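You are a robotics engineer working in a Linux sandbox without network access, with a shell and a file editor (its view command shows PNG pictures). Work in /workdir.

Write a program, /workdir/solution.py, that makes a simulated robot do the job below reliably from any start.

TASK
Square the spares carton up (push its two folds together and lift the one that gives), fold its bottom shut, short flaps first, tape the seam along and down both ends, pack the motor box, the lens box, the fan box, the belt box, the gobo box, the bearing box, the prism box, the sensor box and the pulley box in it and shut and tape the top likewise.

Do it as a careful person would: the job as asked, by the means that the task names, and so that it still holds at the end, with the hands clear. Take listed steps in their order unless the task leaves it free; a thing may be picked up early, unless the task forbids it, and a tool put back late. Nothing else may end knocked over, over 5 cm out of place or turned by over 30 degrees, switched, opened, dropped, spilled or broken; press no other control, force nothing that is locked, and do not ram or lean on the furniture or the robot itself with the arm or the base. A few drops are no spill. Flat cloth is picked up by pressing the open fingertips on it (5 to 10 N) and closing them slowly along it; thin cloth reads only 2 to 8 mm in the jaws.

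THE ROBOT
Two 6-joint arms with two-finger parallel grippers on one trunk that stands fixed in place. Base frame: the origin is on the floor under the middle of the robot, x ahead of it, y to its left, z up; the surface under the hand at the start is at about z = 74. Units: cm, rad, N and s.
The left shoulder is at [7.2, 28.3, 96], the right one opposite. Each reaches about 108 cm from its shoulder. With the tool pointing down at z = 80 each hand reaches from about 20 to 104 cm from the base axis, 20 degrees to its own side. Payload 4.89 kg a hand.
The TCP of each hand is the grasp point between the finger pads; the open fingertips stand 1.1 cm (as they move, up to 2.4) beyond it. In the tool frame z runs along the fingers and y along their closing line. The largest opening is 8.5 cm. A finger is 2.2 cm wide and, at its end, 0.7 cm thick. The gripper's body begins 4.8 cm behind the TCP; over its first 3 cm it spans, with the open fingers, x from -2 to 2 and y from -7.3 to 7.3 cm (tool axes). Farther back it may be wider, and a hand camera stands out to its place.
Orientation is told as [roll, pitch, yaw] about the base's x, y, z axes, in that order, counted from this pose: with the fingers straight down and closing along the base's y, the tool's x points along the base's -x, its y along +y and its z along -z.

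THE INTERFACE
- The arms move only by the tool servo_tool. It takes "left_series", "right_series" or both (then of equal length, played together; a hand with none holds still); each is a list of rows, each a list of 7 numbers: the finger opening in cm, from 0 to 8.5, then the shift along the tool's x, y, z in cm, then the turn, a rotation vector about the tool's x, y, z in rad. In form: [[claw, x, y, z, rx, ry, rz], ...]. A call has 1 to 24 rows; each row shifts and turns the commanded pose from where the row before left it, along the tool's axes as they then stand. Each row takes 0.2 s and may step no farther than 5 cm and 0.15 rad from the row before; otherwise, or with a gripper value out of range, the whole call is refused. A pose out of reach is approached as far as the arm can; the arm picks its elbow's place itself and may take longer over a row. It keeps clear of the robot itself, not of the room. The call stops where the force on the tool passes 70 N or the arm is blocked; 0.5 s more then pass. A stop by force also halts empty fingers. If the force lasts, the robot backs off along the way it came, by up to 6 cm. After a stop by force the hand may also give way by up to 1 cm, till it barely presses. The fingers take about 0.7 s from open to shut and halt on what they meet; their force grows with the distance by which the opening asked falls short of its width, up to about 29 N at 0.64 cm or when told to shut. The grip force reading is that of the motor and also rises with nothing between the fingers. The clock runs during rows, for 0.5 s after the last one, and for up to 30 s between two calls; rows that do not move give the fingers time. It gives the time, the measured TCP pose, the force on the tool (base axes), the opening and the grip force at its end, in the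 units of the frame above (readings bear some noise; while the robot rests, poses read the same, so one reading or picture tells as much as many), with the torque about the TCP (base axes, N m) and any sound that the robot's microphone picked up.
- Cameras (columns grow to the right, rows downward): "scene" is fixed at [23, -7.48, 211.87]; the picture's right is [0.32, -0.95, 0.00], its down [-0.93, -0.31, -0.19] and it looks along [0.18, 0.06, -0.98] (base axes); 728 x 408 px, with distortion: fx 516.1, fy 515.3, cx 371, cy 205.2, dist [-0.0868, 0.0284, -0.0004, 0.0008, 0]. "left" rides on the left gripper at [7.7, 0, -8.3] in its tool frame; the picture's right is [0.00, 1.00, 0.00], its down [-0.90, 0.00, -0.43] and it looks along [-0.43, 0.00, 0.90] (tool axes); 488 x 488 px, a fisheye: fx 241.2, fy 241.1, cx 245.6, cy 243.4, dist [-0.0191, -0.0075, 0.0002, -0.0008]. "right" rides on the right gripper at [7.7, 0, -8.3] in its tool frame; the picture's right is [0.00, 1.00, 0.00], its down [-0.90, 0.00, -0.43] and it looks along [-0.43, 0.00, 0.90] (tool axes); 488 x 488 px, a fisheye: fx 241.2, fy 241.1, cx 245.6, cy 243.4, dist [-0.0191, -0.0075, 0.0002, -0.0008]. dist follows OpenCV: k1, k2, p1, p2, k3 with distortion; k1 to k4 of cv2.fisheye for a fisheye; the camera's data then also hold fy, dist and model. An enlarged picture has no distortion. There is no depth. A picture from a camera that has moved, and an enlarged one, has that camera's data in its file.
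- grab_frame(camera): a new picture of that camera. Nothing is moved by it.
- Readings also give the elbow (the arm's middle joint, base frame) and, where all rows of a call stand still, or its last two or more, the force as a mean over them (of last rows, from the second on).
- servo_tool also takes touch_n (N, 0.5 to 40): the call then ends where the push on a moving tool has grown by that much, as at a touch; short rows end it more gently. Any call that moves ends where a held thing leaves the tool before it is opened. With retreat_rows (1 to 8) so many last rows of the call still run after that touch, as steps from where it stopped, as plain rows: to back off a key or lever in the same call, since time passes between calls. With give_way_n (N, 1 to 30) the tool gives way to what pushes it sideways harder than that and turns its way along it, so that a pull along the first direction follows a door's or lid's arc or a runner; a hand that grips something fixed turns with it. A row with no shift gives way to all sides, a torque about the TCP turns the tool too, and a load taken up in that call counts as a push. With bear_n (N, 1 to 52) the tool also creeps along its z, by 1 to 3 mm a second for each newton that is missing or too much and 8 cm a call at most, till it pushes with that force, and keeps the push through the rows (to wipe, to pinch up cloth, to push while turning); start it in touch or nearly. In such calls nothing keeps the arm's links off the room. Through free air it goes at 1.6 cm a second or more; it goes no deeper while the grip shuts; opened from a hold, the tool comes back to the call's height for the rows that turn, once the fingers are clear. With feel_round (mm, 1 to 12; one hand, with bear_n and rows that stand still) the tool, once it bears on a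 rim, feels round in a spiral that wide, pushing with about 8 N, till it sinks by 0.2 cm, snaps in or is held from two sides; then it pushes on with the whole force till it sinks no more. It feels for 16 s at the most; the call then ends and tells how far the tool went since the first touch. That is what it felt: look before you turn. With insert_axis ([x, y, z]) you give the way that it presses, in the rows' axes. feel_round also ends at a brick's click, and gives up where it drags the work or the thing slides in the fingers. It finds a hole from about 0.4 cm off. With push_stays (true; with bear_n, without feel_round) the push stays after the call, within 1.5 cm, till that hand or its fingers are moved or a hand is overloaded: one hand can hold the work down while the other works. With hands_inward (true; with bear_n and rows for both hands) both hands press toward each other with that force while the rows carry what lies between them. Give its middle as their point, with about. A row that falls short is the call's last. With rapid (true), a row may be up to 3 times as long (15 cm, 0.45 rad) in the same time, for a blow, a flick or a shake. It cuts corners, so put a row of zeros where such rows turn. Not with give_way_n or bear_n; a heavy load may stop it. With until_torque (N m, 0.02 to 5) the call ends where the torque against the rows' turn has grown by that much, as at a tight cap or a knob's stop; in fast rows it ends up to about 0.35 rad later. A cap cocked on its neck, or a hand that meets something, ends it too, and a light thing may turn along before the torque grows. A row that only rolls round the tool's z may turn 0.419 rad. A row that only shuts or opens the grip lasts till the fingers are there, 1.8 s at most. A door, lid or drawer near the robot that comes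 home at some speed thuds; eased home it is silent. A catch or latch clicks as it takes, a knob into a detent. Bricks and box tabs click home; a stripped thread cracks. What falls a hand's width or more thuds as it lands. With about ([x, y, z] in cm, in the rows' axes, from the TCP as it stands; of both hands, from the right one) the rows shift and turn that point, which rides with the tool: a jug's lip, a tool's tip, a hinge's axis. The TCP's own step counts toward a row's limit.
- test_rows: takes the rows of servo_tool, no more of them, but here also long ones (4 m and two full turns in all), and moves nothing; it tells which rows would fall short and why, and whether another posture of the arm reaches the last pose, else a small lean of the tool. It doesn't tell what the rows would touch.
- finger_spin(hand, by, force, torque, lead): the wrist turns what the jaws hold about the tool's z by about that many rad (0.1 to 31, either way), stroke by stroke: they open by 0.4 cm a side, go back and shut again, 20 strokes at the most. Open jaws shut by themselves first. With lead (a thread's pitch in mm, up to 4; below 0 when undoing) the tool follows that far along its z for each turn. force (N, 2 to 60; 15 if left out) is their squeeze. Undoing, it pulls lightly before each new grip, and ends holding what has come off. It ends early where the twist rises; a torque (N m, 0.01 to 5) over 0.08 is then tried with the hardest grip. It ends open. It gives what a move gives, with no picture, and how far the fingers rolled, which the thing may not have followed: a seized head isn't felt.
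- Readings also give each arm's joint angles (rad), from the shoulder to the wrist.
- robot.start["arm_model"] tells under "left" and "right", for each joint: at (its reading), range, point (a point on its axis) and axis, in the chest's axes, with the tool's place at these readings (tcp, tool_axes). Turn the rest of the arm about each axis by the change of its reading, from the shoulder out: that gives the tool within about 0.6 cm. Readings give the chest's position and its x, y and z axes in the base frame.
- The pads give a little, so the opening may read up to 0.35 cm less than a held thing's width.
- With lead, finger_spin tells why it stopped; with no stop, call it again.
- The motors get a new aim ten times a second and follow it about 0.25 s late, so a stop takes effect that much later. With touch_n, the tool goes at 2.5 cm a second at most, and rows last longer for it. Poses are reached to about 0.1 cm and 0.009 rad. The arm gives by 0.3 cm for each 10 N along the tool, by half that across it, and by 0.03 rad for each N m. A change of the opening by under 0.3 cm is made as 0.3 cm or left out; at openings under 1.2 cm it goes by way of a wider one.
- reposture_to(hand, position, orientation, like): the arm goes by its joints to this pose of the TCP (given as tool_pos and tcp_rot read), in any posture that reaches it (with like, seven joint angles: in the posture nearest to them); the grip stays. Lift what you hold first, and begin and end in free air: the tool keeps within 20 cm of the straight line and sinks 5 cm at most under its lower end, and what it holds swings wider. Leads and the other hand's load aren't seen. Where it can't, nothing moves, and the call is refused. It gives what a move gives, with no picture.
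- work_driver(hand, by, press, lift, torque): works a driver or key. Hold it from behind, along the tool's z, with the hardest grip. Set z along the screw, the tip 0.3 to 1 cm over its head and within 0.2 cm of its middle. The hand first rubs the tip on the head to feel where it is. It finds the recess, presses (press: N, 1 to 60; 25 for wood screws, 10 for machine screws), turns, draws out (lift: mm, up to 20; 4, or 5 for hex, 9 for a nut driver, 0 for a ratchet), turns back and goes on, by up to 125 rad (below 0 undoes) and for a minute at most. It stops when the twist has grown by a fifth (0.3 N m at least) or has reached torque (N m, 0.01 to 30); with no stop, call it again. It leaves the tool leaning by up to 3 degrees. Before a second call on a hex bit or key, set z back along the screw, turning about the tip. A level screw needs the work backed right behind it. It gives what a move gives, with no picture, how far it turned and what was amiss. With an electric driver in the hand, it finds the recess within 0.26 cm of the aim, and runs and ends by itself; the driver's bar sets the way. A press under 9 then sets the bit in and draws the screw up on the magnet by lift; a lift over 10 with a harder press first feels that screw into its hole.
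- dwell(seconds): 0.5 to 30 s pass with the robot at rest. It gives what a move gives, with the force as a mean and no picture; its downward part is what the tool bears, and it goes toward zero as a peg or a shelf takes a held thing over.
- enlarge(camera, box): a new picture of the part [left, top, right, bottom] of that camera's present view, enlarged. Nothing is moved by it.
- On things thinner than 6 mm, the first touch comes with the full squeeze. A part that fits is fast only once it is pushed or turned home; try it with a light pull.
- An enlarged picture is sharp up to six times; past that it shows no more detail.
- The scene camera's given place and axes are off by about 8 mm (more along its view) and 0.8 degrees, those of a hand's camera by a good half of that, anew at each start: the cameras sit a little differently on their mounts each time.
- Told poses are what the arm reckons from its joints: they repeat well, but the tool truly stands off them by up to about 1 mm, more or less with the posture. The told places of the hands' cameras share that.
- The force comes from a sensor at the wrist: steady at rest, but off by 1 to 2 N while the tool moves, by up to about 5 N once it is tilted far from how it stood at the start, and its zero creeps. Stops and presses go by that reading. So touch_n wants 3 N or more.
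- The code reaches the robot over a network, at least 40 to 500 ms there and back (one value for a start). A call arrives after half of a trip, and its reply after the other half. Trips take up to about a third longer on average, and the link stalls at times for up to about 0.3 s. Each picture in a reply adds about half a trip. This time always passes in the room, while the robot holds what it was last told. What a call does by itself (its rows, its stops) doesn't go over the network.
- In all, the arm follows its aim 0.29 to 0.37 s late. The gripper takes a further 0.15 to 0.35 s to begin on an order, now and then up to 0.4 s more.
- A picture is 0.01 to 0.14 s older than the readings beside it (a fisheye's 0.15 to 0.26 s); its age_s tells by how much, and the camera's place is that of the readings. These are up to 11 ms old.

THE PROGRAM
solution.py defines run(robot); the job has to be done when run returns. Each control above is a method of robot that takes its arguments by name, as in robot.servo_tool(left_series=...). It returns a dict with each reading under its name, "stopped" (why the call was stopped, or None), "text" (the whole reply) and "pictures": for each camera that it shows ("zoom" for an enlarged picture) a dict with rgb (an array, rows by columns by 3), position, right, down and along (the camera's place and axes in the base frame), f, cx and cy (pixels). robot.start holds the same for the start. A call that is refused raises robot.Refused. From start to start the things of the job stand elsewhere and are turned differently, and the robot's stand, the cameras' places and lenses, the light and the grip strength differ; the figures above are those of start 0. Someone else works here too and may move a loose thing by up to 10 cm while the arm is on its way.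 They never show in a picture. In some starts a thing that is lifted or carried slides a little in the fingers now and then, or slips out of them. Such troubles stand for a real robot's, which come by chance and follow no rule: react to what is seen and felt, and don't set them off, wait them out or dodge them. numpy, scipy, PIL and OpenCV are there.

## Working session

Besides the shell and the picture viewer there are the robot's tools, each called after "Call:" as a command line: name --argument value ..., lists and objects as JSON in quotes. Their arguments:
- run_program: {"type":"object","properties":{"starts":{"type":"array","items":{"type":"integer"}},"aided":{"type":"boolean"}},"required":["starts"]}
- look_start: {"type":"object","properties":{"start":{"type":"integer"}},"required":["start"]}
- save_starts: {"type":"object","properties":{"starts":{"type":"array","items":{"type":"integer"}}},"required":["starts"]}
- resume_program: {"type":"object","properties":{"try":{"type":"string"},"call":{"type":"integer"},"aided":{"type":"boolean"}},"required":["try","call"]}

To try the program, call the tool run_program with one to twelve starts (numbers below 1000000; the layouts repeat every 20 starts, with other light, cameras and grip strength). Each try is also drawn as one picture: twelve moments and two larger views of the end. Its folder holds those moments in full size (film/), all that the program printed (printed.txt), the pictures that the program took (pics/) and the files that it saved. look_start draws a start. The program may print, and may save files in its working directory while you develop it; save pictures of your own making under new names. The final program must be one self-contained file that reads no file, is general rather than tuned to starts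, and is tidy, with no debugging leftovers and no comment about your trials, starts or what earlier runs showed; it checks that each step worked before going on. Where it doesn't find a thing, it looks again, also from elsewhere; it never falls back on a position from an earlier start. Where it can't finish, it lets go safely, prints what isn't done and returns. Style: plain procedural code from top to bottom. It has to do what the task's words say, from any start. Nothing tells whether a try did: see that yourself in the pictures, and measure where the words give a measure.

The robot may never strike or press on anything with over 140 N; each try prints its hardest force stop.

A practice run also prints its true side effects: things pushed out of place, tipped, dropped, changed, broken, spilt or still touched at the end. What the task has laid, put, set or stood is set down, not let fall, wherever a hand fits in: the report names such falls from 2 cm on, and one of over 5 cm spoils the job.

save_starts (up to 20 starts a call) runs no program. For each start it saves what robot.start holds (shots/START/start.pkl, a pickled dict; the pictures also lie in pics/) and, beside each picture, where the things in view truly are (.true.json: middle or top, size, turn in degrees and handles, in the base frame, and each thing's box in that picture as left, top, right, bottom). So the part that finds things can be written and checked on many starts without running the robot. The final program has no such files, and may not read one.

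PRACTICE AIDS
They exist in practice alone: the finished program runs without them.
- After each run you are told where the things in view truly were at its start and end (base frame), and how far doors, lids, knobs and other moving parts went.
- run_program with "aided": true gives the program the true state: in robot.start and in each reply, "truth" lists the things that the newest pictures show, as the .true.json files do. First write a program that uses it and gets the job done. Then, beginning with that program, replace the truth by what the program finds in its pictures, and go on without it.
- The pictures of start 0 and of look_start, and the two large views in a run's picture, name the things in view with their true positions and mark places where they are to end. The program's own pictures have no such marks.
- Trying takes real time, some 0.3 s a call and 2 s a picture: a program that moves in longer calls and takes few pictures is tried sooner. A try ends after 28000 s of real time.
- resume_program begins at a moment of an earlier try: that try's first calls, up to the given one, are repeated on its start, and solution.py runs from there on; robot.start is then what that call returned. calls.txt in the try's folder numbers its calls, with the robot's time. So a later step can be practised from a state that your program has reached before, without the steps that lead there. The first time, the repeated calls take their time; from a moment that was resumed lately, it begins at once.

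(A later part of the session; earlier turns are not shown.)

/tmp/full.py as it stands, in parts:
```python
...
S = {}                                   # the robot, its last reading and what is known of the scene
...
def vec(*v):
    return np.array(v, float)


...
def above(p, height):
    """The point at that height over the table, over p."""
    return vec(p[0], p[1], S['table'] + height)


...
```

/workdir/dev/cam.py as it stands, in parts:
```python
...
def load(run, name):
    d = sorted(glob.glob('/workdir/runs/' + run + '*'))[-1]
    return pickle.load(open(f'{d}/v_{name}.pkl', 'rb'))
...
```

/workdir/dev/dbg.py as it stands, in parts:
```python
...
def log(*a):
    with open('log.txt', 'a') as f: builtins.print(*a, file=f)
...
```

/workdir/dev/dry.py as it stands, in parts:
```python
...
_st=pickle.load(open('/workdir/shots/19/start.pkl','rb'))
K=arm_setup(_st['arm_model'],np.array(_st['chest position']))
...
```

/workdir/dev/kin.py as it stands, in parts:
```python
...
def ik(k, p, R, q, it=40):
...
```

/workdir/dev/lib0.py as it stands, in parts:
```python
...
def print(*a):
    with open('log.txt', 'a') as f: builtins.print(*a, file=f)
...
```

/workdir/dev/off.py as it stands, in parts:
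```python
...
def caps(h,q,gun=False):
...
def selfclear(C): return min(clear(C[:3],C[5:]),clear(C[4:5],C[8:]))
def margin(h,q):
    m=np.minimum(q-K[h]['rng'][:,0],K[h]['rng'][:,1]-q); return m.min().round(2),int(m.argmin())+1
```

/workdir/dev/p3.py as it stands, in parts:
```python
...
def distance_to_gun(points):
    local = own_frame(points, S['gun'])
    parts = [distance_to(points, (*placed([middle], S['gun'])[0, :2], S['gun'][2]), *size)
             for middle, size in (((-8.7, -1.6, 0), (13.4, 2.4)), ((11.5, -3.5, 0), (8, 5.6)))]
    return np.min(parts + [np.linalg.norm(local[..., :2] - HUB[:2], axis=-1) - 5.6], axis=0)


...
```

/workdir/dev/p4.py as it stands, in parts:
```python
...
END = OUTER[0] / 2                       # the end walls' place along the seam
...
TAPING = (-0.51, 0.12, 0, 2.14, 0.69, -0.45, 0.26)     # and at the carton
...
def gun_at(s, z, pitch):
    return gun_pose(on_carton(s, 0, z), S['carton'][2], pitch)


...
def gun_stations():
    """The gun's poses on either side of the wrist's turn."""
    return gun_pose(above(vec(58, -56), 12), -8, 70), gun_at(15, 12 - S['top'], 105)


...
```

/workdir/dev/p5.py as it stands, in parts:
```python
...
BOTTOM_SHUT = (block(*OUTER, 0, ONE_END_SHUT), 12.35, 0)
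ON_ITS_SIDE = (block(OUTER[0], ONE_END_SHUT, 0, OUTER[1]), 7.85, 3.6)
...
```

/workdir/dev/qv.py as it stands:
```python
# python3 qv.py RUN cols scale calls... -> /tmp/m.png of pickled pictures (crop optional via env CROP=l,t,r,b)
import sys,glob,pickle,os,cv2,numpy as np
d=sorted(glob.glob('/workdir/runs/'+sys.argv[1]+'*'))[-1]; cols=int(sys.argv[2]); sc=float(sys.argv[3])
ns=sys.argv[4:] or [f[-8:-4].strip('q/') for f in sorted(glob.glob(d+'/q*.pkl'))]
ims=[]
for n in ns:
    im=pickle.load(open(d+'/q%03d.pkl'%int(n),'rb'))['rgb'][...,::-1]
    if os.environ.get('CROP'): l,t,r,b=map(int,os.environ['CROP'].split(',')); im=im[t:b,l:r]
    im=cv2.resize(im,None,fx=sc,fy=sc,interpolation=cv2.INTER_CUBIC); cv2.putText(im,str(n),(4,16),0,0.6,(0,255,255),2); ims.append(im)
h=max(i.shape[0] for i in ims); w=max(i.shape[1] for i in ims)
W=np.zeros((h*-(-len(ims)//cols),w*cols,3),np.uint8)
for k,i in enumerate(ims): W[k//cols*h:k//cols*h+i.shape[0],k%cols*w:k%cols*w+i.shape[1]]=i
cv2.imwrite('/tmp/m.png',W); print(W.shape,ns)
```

```bash
cd /workdir/runs; grep -n -A22 "#464" 064_start108/log.txt | cut -c1-230; sed -n 1,12p 064_start108/log.txt | cut -c1-200; cat 064_start108/printed.txt; sed -n '464,480p' 064_start108/calls.txt | cut -c1-200
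```

```text
80:#464 servo t797 L [62.   4.1 96.5] [ 0.5  0.1 -0.6] 0.0 R [ 45.2 -42.2 121.4] [-0.6 -0.5 -0.4] 6.01 stopped in row 4 (left hand): the held thing left the tool;  thud
81-== put_in4 at #469 t803 mine [ 50.07 -14.75 -55.09] true [56.2, -10.4, 79.0] -55.0 90 in [49.9, -14.7, 74.8] -55.0 bbf=90 bw=92 fbf=90 lbf=90 lw=88 rbf=90 rw=88
82-     -> False 
83-  pick('belt', 30) #477 -> None
84-  tip_flat('belt',) #477 -> None
85-== put_in5 at #477 t817 mine [ 50.07 -14.75 -55.09] true [56.2, -10.4, 79.0] -55.0 90 in [49.9, -14.7, 74.8] -55.0 bbf=90 bw=92 fbf=90 lbf=90 lw=88 rbf=90 rw=88
86-     -> False 
87-  pick('belt', 10) #484 -> (np.float64(-54.6018679731724), 5.2)
88-  lower(np.float64(-55.0905425310091), 10, 5.2, 0.9) #493 -> 3.1316234525781965
89-== put_in6 at #496 t851 mine [ 50.07 -14.75 -55.09] true [56.2, -10.4, 79.0] -55.0 90 in [49.9, -14.7, 74.8] -55.0 bbf=90 bw=92 fbf=90 lbf=90 lw=88 rbf=90 rw=88
90-     -> True 
91-  pick('gobo', -26) #503 -> (np.float64(-55.36448123283151), 3.8)
92-  lower(np.float64(-55.0905425310091), -26, 3.8, 0.9) #512 -> 4.326359949128943
93-== put_in7 at #515 t886 mine [ 50.07 -14.75 -55.09] true [56.2, -10.4, 79.0] -55.0 90 in [49.9, -14.7, 74.8] -55.0 bbf=90 bw=92 fbf=90 lbf=90 lw=88 rbf=90 rw=88
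94-     -> True 
95-  pick('bearing', -7) #522 -> (np.float64(-55.160742887142305), 3.4)
96-#524 servo t902 L [ 50.  -14.3  96.7] [ 0.  -0.5 -0.3] 0.0 R [ 45.2 -42.2 121.4] [-1.  -0.9 -0.6] 6.01 stopped in row 8 (left hand): the held thing left the tool;  thud
97-== put_in8 at #529 t906 mine [ 50.07 -14.75 -55.09] true [56.2, -10.4, 79.0] -55.0 90 in [49.9, -14.7, 74.8] -55.0 bbf=90 bw=92 fbf=90 lbf=90 lw=88 rbf=90 rw=88
98-     -> False 
99-  search_boxes() #574 -> {'bearing': (array([ 46.75, -39.5 ,  33.33]), (3.4, 3.4, 2.8)), 'prism': (array([62.67, 22.54, 33.82]), (4.0, 4.0, 3.0)), 'sensor': (array([ 73.13,  24.42, -26.07]), (3.2, 5.0, 2.0)), 'pulley': (array([
100-#575 SHORT t971 L [ 52.4 -33.3  98.3] [ 0.   0.1 -0.3] 0.0 R [ 45.2 -42.2 121.4] [-1.2 -0.4 -0.8] 6.01   the left hand fell short {'left': array([ 51.2, -45.8,  94.4])} [0.902, 1.22, 0.0, 0.054, 1.295, 1.702, 0.602]
101-#578 SHORT t973 L [ 51.1 -36.3  97.2] [ 0.2  0.2 -0.9] 0.0 R [ 45.2 -42.2 121.4] [-1.2 -0.4 -1. ] 6.01   the left hand fell short {'left': array([ 49.6, -39.5,  95.8])} [0.944, 1.21, 0.0, 0.127, 1.421, 1.738, 0.782]
102-== put_in9 at #580 t974 mine [ 50.07 -14.75 -55.09] true [56.2, -10.4, 79.0] -55.0 90 in [49.9, -14.7, 74.8] -55.0 bbf=90 bw=92 fbf=90 lbf=90 lw=88 rbf=90 rw=88
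== survey1 at #34 t47 mine [ 60.16 -18.62 -55.94] true [56.0, -12.6, 74.2] -56.0 0 in [52.5, -14.9, 81.8] -56.0 bw=178
#43 servo t66 L [72.8 11.3 81. ] [-0.2  0.2 -0.6] 3.99 R [ 47.9 -54.  103.9] [ 0.  -0.2 -0.1] 8.53 stopped in row 4 (left hand): the held thing left the tool;  
  pick('belt', 0) #44 -> (np.float64(-64.78187725630625), 5.2)
  pick('belt', 0) #57 -> None
  search_boxes() #76 -> {'motor': (array([53.58,  5.37, 22.25]), (4.6, 4.6, 3.6)), 'lens': (array([57.54, 33.25, 26.11]), (4.2, 4.2, 3.2)), 'fan': (array([ 54.88,  18.33, -30.06]), (4.5, 4.5, 2.4)), '
  pick('belt', 0) #83 -> (np.float64(-69.40915420318527), 5.2)
  lower(-55, 0, 5.2) #86 -> -0.03999999999999204
  pick('bearing', 0) #96 -> (np.float64(-40.00062853698478), 3.4)
  lower(-55, 0, 3.4) #99 -> 0.08499999999999375
  pick('prism', 0) #109 -> (np.float64(7.6775399933890185), 4.0)
  lower(-55, 0, 4.0) #112 -> 0.5699999999999932
  pick('motor', 0) #122 -> (np.float64(-69.01790312365733), 4.6)
The carton is packed, and taped at the bottom and the top.
464 797.4 s servo_tool
465 799.6 s servo_tool
466 800.6 s servo_tool
467 801.7 s dwell
468 801.8 s grab_frame
469 802.9 s servo_tool
470 806.3 s servo_tool
471 807.4 s dwell
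472 807.5 s grab_frame
473 810.1 s servo_tool
474 812.9 s servo_tool
475 814.2 s servo_tool
476 815.6 s servo_tool
477 817.4 s servo_tool
478 819.3 s servo_tool
479 820.4 s dwell
480 820.5 s grab_frame
```

```bash
cd /workdir/dev; ls ../runs/064_start108/q4[6-9]*.pkl ../runs/064_start108/q5[0-9]*.pkl | sed 's/.*q//' | tr '\n' ' '; CROP=120,20,380,280 python3 qv.py 064_start108 4 1.2 467 470 480 483 529 532 536 539
```

```text
468.pkl 472.pkl 480.pkl 489.pkl 499.pkl 508.pkl 518.pkl 528.pkl 532.pkl 535.pkl 539.pkl 542.pkl 545.pkl 548.pkl 552.pkl 555.pkl 558.pkl 561.pkl 565.pkl 568.pkl 571.pkl 574.pkl 577.pkl 580.pkl 583.pkl 592.pkl Traceback (most recent call last):
  File "/workdir/dev/qv.py", line 7, in <module>
    im=pickle.load(open(d+'/q%03d.pkl'%int(n),'rb'))['rgb'][...,::-1]
                   ~~~~^^^^^^^^^^^^^^^^^^^^^^^^^^^^
FileNotFoundError: [Errno 2] No such file or directory: '/workdir/runs/064_start108/q467.pkl'
```

```bash
cd /workdir/dev; CROP=100,0,390,290 python3 qv.py 064_start108 3 1.4 472 480 528 489 499 535; python3 - <<'EOF'
import pickle
for n in (472,480,528,535):
    p=pickle.load(open('/workdir/runs/064_start108/q%d.pkl'%n,'rb')); T=p['truth']
    print(n,{k:(v['centre'],v.get('yaw'),v.get('tilt')) for k,v in T.items() if k in('belt box','bearing box')})
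EOF
```

```text
(812, 1218, 3) ['472', '480', '528', '489', '499', '535']
472 {'belt box': ([64.6, 11.2, 75.1], -55.0, 0), 'bearing box': ([39.7, 14.7, 75.4], 125.0, 0)}
480 {'belt box': ([65.0, 11.1, 75.1], -55.0, 0), 'bearing box': ([39.7, 14.7, 75.4], 125.0, 0)}
528 {'belt box': ([53.3, -19.5, 78.2], -55.0, 0), 'bearing box': ([51.0, -6.2, 76.1], 124.0, 180)}
535 {'belt box': ([53.3, -19.5, 78.2], -55.0, 0), 'bearing box': ([51.0, -6.2, 76.1], 124.0, 180)}
```

View /tmp/m.png

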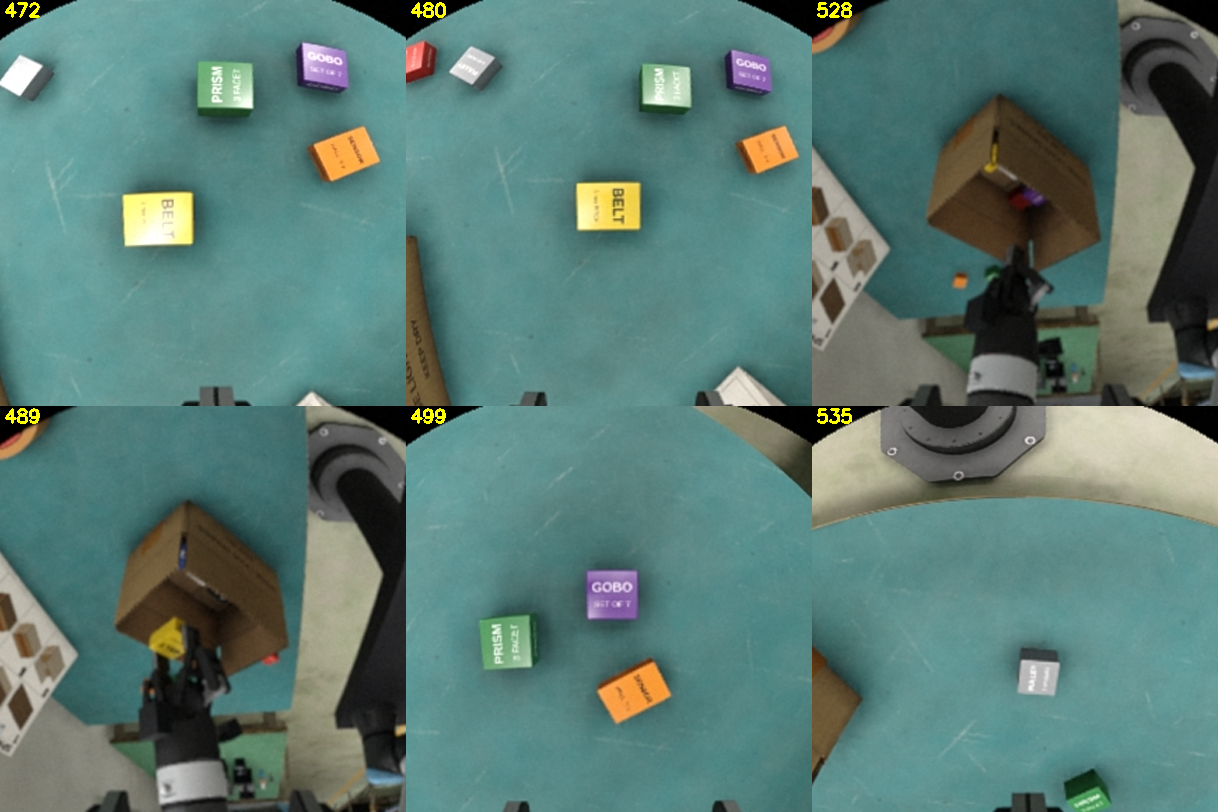

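```bash
cd /workdir/dev; cat > mv.py <<'EOF'
# things that moved between pictures, per run (first 140 calls, and the gun always)
import pickle,glob,numpy as np,sys,re
for run in sorted(glob.glob('/workdir/runs/'+sys.argv[1]+'*')):
    L=open(run+'/log.txt').read()
    picks=[(n,int(c)) for n,c in re.findall(r"pick\('(\w+)', -?\d+\) #(\d+)",L)]
    last={}; out=[]
    for q in sorted(glob.glob(run+'/q*.pkl'),key=lambda f:int(f.split('/q')[-1][:-4])):
        p=pickle.load(open(q,'rb')); n=int(q.split('/q')[-1][:-4])
        for k,t in (p['truth'] or {}).items():
            if not (k.endswith('box') or k in('red tape gun','carton leaflet') or k=='spares carton' and n<60): continue
            c=np.array(t['centre'])
            if k in last and np.linalg.norm(c-last[k][0])>1.0 and not any(k.startswith(a) and last[k][1]-12<=b<=n+1 for a,b in picks) and not (k.endswith('box') and c[1]<0 and n>300):
                out.append('%s #%d-%d t%.0f %s->%s'%(k,last[k][1],n,p['reading']['time'],last[k][0],c))
            last[k]=(c,n)
    print(run[14:],*out,sep='\n    ')
EOF
python3 mv.py 064
```

```text
064_start100
064_start102
064_start104
064_start106
064_start107
064_start108
064_start109
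064_start110
064_start111
064_start112
064_start113
064_start114
```

```bash
cd /workdir/dev; python3 - <<'EOF'
import pickle,glob
run='/workdir/runs/064_start111'
prev=None
for q in sorted(glob.glob(run+'/q*.pkl')):
    p=pickle.load(open(q,'rb')); t=(p['truth'] or {}).get('red tape gun')
    if t and t['centre']!=prev: print(q[-8:],p['reading']['time'],t['centre'],t['yaw']); prev=t['centre']
EOF
grep -n "look_at_gun" ../runs/064_start111/log.txt; python3 mv.py 064_start111; ls ../runs/064_start111/q*.pkl | wc -l
```

```text
q004.pkl 4.1 [59.5, -63.6, 76.9] 26.0
37:  look_at_gun() #219 -> [ 59.62 -63.45  26.66]
60:  look_at_gun() #327 -> [ 63.68 -61.22  27.8 ]
135:  look_at_gun() #687 -> [ 63.53 -61.    28.77]
064_start111
84
```

```bash
cd /workdir/dev; python3 - <<'EOF'
import pickle,glob
run='/workdir/runs/064_start111'
for q in sorted(glob.glob(run+'/q*.pkl'))[22:50]:
    p=pickle.load(open(q,'rb')); T=p['truth'] or {}
    print(q[-8:],p['cam'],p['reading']['time'],[(k,v['centre']) for k,v in T.items() if 'gun' in k], len(T))
EOF
```

```text
q131.pkl right 250.5 [] 16
q142.pkl left 275.1 [] 16
q143.pkl right 275.1 [] 16
q160.pkl left 323.0 [] 16
q161.pkl right 323.0 [] 16
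q175.pkl left 357.2 [] 16
q176.pkl right 357.2 [] 16
q188.pkl left 380.9 [] 16
q189.pkl right 380.9 [] 16
q209.pkl right 425.8 [] 16
q212.pkl right 429.7 [] 16
q216.pkl right 435.8 [] 16
q219.pkl right 440.2 [] 16
q296.pkl left 582.0 [] 16
q297.pkl right 582.0 [] 16
q300.pkl left 586.1 [] 16
q301.pkl right 586.1 [] 16
q317.pkl right 618.1 [] 16
q320.pkl right 622.1 [] 16
q324.pkl right 628.0 [] 16
q327.pkl right 632.4 [] 16
q420.pkl left 792.2 [] 16
q421.pkl right 792.2 [] 16
q424.pkl left 797.2 [] 16
q425.pkl right 797.2 [] 16
q439.pkl left 824.3 [] 16
q440.pkl right 824.3 [] 16
q453.pkl left 853.6 [] 16
```

```bash
cd /workdir/dev
mkdir -p bak064; cp p?.py bak064/; cat dry.py | head -60; cat d5.py | head -40
```

```text
import pickle,numpy as np
for f in ('p1.py','p2.py','p3.py','p4.py'): exec(open('/workdir/dev/'+f).read())
np.set_printoptions(precision=2,suppress=True,linewidth=170)
Rot=Rotation; A=vec
exec(open('/workdir/dev/kin.py').read())
_st=pickle.load(open('/workdir/shots/19/start.pkl','rb'))
K=arm_setup(_st['arm_model'],np.array(_st['chest position']))
R0=DOWN; GRIP=A(-4.65,-1.67,-0.08)
_o=open('/workdir/dev/off.py').read(); exec(_o[_o.index('def caps'):])
S['table']=74.0; Q={h:K[h]['at'].copy() for h in HANDS}; GUN=[False]
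def leaf(C):
    best=(99,'')
    for a,b,r,n in C:
        for t in np.linspace(0,1,6):
            p=a+(b-a)*t; dy=max(-47-p[1],p[1]-13,0)
            d2=segd(A(p[0],0,p[2]),A(p[0],1e-3,p[2]),A(68.5,0,74),A(78.2,0,100.5))
            inside=p[2]<100.5 and p[0]>68.5+(p[2]-74)*9.7/26.5
            best=min(best,((dy if inside and dy else -d2 if inside else np.hypot(dy,d2))-r,n))
    return best
def low(C): return min((min(a[2],b[2])-r-74,n) for a,b,r,n in C[3:] if n not in ('fing','nose'))
def trunk(C): return clear(C[4:],[(A(0,-36,88),A(0,36,88),8,'bar')])
def check(tag,**ways):
    ways={h:[w] if isinstance(w,tuple) else w for h,w in ways.items()}
    S['aim']={h:fk(K[h],Q[h])[:2] for h in HANDS}; S['opening']={h:0 for h in HANDS}
    path,lead=plan(ways,2.5,0.1); W={}
    for i in range(1,len(lead)+1):
        for h in ways:
            q,ok=ik(K[h],*path[h][i][:2],Q[h]); W.setdefault(h+' jump',[]).append((-np.abs(q-Q[h]).max() if ok else -9,'')); Q[h]=q
        note(W,ways)
    show(tag,W,ways)
def note(W,hands):
    C={h:caps(h,Q[h],GUN[0] and h=='right') for h in HANDS}
    for h in hands:
        for n,f in (('self',selfclear),('leaf',leaf),('low',low)): W.setdefault(h+' '+n,[]).append(f(C[h]))
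        W.setdefault(h+' lim',[]).append(margin(h,Q[h])); W.setdefault(h+' j5',[]).append((abs(np.sin(Q[h][4])),''))
    W.setdefault('both',[]).append(clear(C['left'][3:],C['right']))
def show(tag,W,hands):
    print('%-14s'%tag,'both %.1f %s'%min(W['both']))
    for h in hands: print('     ',h[0],' '.join('%s %.1f %s|'%(n,*min(W[h+' '+n])) for n in ('self','leaf','low','lim','j5','jump') if h+' '+n in W),Q[h])
def swing(tag,p,R,like):
    q,ok=ik(K['right'],p,R,np.delete(like,2)); q0=Q['right']; W={}; tr=[]
    for t in np.linspace(0,1,20): Q['right']=q0+(q-q0)*t; note(W,['right']); tr.append(fk(K['right'],Q['right'])[0])
    show(tag+('' if ok else ' BAD'),W,['right'])
exec(open('/workdir/dev/dry.py').read()); exec(open('/workdir/dev/p5.py').read())
S['carton']=S['bench']=vec(50,-15,-55)
check('watch',right=viewpoint(above(S['bench'],9),80,45,55))
for k in range(3):
    f=lambda h: holding(above(S['carton'],h)+axes(-55)[0]*PLACES[k],-55,LEANS[k],4.5)
    check('in%d'%k,left=[f(20),f(FLOORS[k]),f(20)])
```

```bash
cd /workdir/dev; cat > d6.py <<'EOF'
exec(open('/workdir/dev/dry.py').read()); exec(open('/workdir/dev/p5.py').read())
print(np.degrees([j['range'] for j in _st['arm_model']['right']['joints']]) if 'joints' in _st['arm_model']['right'] else _st['arm_model']['right'].keys())
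import glob,json
for s in range(20):
    f=glob.glob('/workdir/shots/%d/pics/*scene*.true.json'%s)
    T=json.load(open(f[0])); T=T if isinstance(T,list) else T['things']
    g=[t for t in T if 'gun' in t['name']]
    if not g: print(s,'no gun'); continue
    S['gun']=vec(*g[0]['centre'][:2],g[0]['yaw'])
    goal = vec(50, -14.5, -82)
    while distance_to_gun(above(goal, 0) - (3, 0, 0)) < 25.5: goal[1] += 0.5
    print(s,S['gun'],goal[1]-.5,end=' | ')
print()
GUN[0]=True
for top in (10.2,17.45):
  for y in (-15,-13,-11):
    S['top']=top; S['carton']=vec(50,y,-55)
    for nm,p in (('st',gun_stations()[1]),('st17',gun_at(17,13-top,105)),('up',gun_at(15,5,90)),('land',gun_at(END+2.8,-4.8,110)),('wall',gun_at(END+.5,-4.8,110))):
        q,ok=ik(K['right'],*p,np.delete(TAPING,2)); C=caps('right',q,True)
        print(top,y,nm,ok,q,'lim %.2f %s'%margin('right',q),'self %.1f %s'%selfclear(C))
EOF
python3 d6.py
```

```text
dict_keys(['at', 'range', 'point', 'axis', 'slides', 'tcp', 'tool_axes'])
0 no gun
1 [ 44.4 -62.5 -15. ] -15.0 | 2 no gun
3 [ 56.6 -55.    7. ] -15.0 | 4 no gun
5 [ 53.  -66.6  -2. ] -15.0 | 6 [ 63.8 -66.   17. ] -15.0 | 7 no gun
8 no gun
9 [ 54.9 -51.8   5. ] -15.0 | 10 no gun
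11 [ 59.6 -63.5  26. ] -15.0 | 12 [ 51.9 -54.2  30. ] -15.0 | 13 [ 50.9 -55.6  13. ] -15.0 | 14 no gun
15 [ 54.1 -53.3 -21. ] -15.0 | 16 [ 53.9 -50.7   8. ] -15.0 | 17 no gun
18 no gun
19 [ 49.9 -56.8   5. ] -15.0 | 
10.2 -15 st True [-0.51  0.12  2.14  0.69 -0.45  0.26] lim 0.73 3 self 17.9 fore-cam
10.2 -15 st17 True [-0.54  0.14  2.09  0.65 -0.42  0.26] lim 0.78 3 self 18.0 fore-cam
10.2 -15 up True [-0.45 -0.03  2.15  0.55 -0.51  0.  ] lim 0.71 3 self 17.9 fore-cam
10.2 -15 land True [-0.52  0.28  2.2   0.91 -0.44  0.35] lim 0.67 3 self 17.9 fore-cam
10.2 -15 wall True [-0.49  0.25  2.24  0.92 -0.47  0.35] lim 0.62 3 self 17.8 fore-cam
10.2 -13 st True [-0.46  0.12  2.14  0.69 -0.5   0.26] lim 0.72 3 self 17.7 fore-cam
10.2 -13 st17 True [-0.49  0.13  2.09  0.65 -0.47  0.26] lim 0.77 3 self 17.8 fore-cam
10.2 -13 up True [-0.39 -0.03  2.15  0.55 -0.57  0.  ] lim 0.71 3 self 17.7 fore-cam
10.2 -13 land True [-0.47  0.28  2.2   0.91 -0.49  0.35] lim 0.66 3 self 17.7 fore-cam
10.2 -13 wall True [-0.44  0.25  2.25  0.92 -0.52  0.35] lim 0.62 3 self 17.6 fore-cam
10.2 -11 st True [-0.41  0.11  2.15  0.69 -0.55  0.26] lim 0.72 3 self 17.5 fore-cam
10.2 -11 st17 True [-0.44  0.13  2.1   0.65 -0.52  0.26] lim 0.76 3 self 17.6 fore-cam
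10.2 -11 up True [-0.33 -0.03  2.15  0.55 -0.63  0.  ] lim 0.71 3 self 17.5 fore-cam
10.2 -11 land True [-0.42  0.27  2.21  0.91 -0.54  0.35] lim 0.65 3 self 17.5 fore-cam
10.2 -11 wall True [-0.39  0.25  2.25  0.92 -0.57  0.35] lim 0.61 3 self 17.4 fore-cam
17.45 -15 st True [-0.51  0.12  2.14  0.69 -0.45  0.26] lim 0.73 3 self 17.9 fore-cam
17.45 -15 st17 True [-0.54  0.14  2.09  0.65 -0.42  0.26] lim 0.78 3 self 18.0 fore-cam
17.45 -15 up True [-0.45 -0.11  2.02  0.34 -0.51  0.  ] lim 0.84 3 self 17.9 fore-cam
17.45 -15 land True [-0.52  0.14  2.13  0.69 -0.44  0.35] lim 0.74 3 self 17.9 fore-cam
17.45 -15 wall True [-0.49  0.1   2.17  0.7  -0.47  0.35] lim 0.69 3 self 17.8 fore-cam
17.45 -13 st True [-0.46  0.12  2.14  0.69 -0.5   0.26] lim 0.72 3 self 17.7 fore-cam
17.45 -13 st17 True [-0.49  0.13  2.09  0.65 -0.47  0.26] lim 0.77 3 self 17.8 fore-cam
17.45 -13 up True [-0.39 -0.12  2.02  0.34 -0.57  0.  ] lim 0.84 3 self 17.7 fore-cam
17.45 -13 land True [-0.47  0.13  2.13  0.69 -0.49  0.35] lim 0.73 3 self 17.7 fore-cam
17.45 -13 wall True [-0.44  0.09  2.17  0.7  -0.52  0.35] lim 0.69 3 self 17.6 fore-cam
17.45 -11 st True [-0.41  0.11  2.15  0.69 -0.55  0.26] lim 0.72 3 self 17.5 fore-cam
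17.45 -11 st17 True [-0.44  0.13  2.1   0.65 -0.52  0.26] lim 0.76 3 self 17.6 fore-cam
17.45 -11 up True [-0.33 -0.11  2.02  0.34 -0.63  0.  ] lim 0.84 3 self 17.5 fore-cam
17.45 -11 land True [-0.42  0.12  2.14  0.69 -0.54  0.35] lim 0.72 3 self 17.5 fore-cam
17.45 -11 wall True [-0.39  0.09  2.17  0.7  -0.57  0.35] lim 0.69 3 self 17.4 fore-cam
```

```bash
cd /workdir/runs; ls 064_start114/film; tail -14 064_start114/log.txt | cut -c1-330;  tail -9 064_start104/log.txt | cut -c1-330; tail -8 064_start114/calls.txt
```

```text
00_0s.png
01_34s.png
02_83s.png
03_118s.png
04_169s.png
05_275s.png
06_382s.png
07_588s.png
08_689s.png
09_808s.png
10_998s.png
11_1136s.png
     roll #561 2.25 11.3,-4.8@110:0.4/1.9 11.3,-4.8@110:1.5/1.6 11.3,-4.8@110:3.2/1.3 11.3,-4.8@110:4.5/1.1r 11.3,-4.8@110:5.3/1.1 11.3,-4.8@110:5.1/1.1 11.3,-4.2@110:4.9/1.0 11.3,-3.6@110:4.1/0.9r 11.3,-3.0@110:5.1/0.9 11.3,-2.4@110:4.5/0.8 11.3,-1.8@110:4.9/0.7r 11.3,-1.2@110:4.7/0.7 11.3,-0.6@110:5.3/0.7 11.3,0.0@110:4.6/0.6 
     roll #572 2.21 10.6,0.0@70:0.6/1.9 10.6,0.0@70:1.2/1.6 10.6,0.0@70:2.1/1.4 10.6,0.0@70:4.5/1.1r 10.4,0.0@70:8.6/1.1 10.0,0.0@70:6.9/1.1 9.0,0.0@70:9.3/1.1 8.0,0.0@70:9.4/1.1r
     roll #582 2.21 6.5,0.0@66:12.5/1.2r 4.5,0.0@66:7.7/1.2r 2.0,0.0@66:9.6/1.2r -0.5,0.0@66:9.6/1.2r -3.0,0.0@66:9.2/1.2r -5.5,0.0@66:10.0/1.2r -8.0,0.0@66:7.3/1.2r -9.5,0.0@66:9.9/1.2
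#584 servo t1087 L [60.9  2.4 96.7] [ 0.4 -0.2 -0.1] 6.95 R [36.   6.8 97.2] [1.7 2.4 4.5] 2.21  rip, rip
     roll #584 2.21 -10.0,0.0@50:5.2/1.2r -10.0,0.0@30:5.4/1.2r
  press('left', 28) #591 -> -0.2314760752038028
     roll #593 2.21 -11.0,0.0@30:4.1/1.2 -11.8,0.0@30:0.1/0.9
#609 servo t1121 L [ 53.4 -18.6  85.3] [-2.6  3.7 26.3] 7.48 R [33.  11.4 86.4] [-1.2  5.8  0.1] 2.21  snap, rip
     roll #609 2.21 -11.3,-1.0@5:0.3/2.0 -11.3,-1.0@5:0.8/1.7 -11.3,-1.0@5:0.5/1.4 -11.3,-1.0@5:4.1/1.2 -11.3,-1.3@5:3.9/1.2 -11.3,-1.7@5:4.4/1.2r -11.3,-2.2@5:5.3/1.2 -11.3,-2.6@5:2.3/1.1 -11.3,-3.0@5:5.7/1.1 -11.3,-3.5@6:4.3/1.1 -11.3,-3.9@8:4.7/1.1r -11.3,-4.4@9:4.8/1.1 -11.3,-4.8@11:3.7/1.1s
     roll #610 2.21 -11.3,-4.8@25:3.1/1.0
#614 servo t1131 L [64.2  4.6 96.7] [ 0.5 -0.3 -0.1] 6.95 R [ 37.2   5.2 107.3] [ 1.6  3.  -1.7] 2.21  snap
#615 SHORT t1135 L [64.2  4.6 96.7] [ 0.4 -0.2 -0.1] 6.95 R [ 63.1 -32.5 104.2] [ 1.9  3.2 -0.6] 2.21   the right hand fell short {} [-0.478, 0.091, 0.0, 2.142, 0.651, -0.499, 0.225]
TROUBLE #615 a move was stopped: the right hand fell short go:173 < tape_seam:1163 < seal:1191 < shut_top:1305 < run:1323 < run:1424
END #616
  press('left', 28) #746 -> -0.27066703375117607
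     roll #748 2.21 -11.0,0.0@30:4.2/1.1 -11.8,0.0@30:0.2/0.9
     roll #765 2.21 -11.3,-1.0@5:0.9/2.0 -11.3,-1.0@5:0.7/1.7 -11.3,-1.0@5:0.9/1.4 -11.3,-1.0@5:2.8/1.2 -11.3,-1.0@5:8.9/1.0r -11.3,-1.3@5:5.9/1.0 -11.3,-1.7@5:6.2/1.0r -11.3,-2.2@5:5.7/1.0 -11.3,-2.6@5:6.0/1.0 -11.3,-3.0@5:3.2/1.0 -11.3,-3.5@6:5.0/1.0 -11.3,-3.9@8:4.1/1.0r -11.3,-4.4@9:4.0/1.0 -11.3,-4.8@11:3.5/0.9
#766 servo t1596 L [ 53.4 -19.5  85.3] [-3.3  3.8 26.4] 7.64 R [34.3  8.5 90.5] [-1.   1.  -5.2] 2.21  snap, rip
     roll #766 2.21 -11.3,-4.8@25:2.1/0.9s
#770 servo t1605 L [64.   3.8 96.7] [ 0.8 -0.1 -0.3] 6.95 R [ 37.2   4.3 107.3] [ 0.2 -0.5 -6.6] 2.21  snap
#771 SHORT t1609 L [64.1  3.8 96.7] [ 0.8 -0.5 -0.4] 6.95 R [ 63.  -33.3 104.3] [-0.2  0.  -6.1] 2.21   the right hand fell short {} [-0.499, 0.091, 0.0, 2.14, 0.661, -0.475, 0.232]
TROUBLE #771 a move was stopped: the right hand fell short go:173 < tape_seam:1163 < seal:1191 < shut_top:1305 < run:1323 < run:1424
END #772
609 1120.8 s servo_tool
610 1122.9 s servo_tool
611 1124.5 s servo_tool
612 1126.3 s servo_tool
613 1129.2 s servo_tool
614 1131.3 s servo_tool
615 1134.8 s servo_tool
616 1136.3 s servo_tool
```

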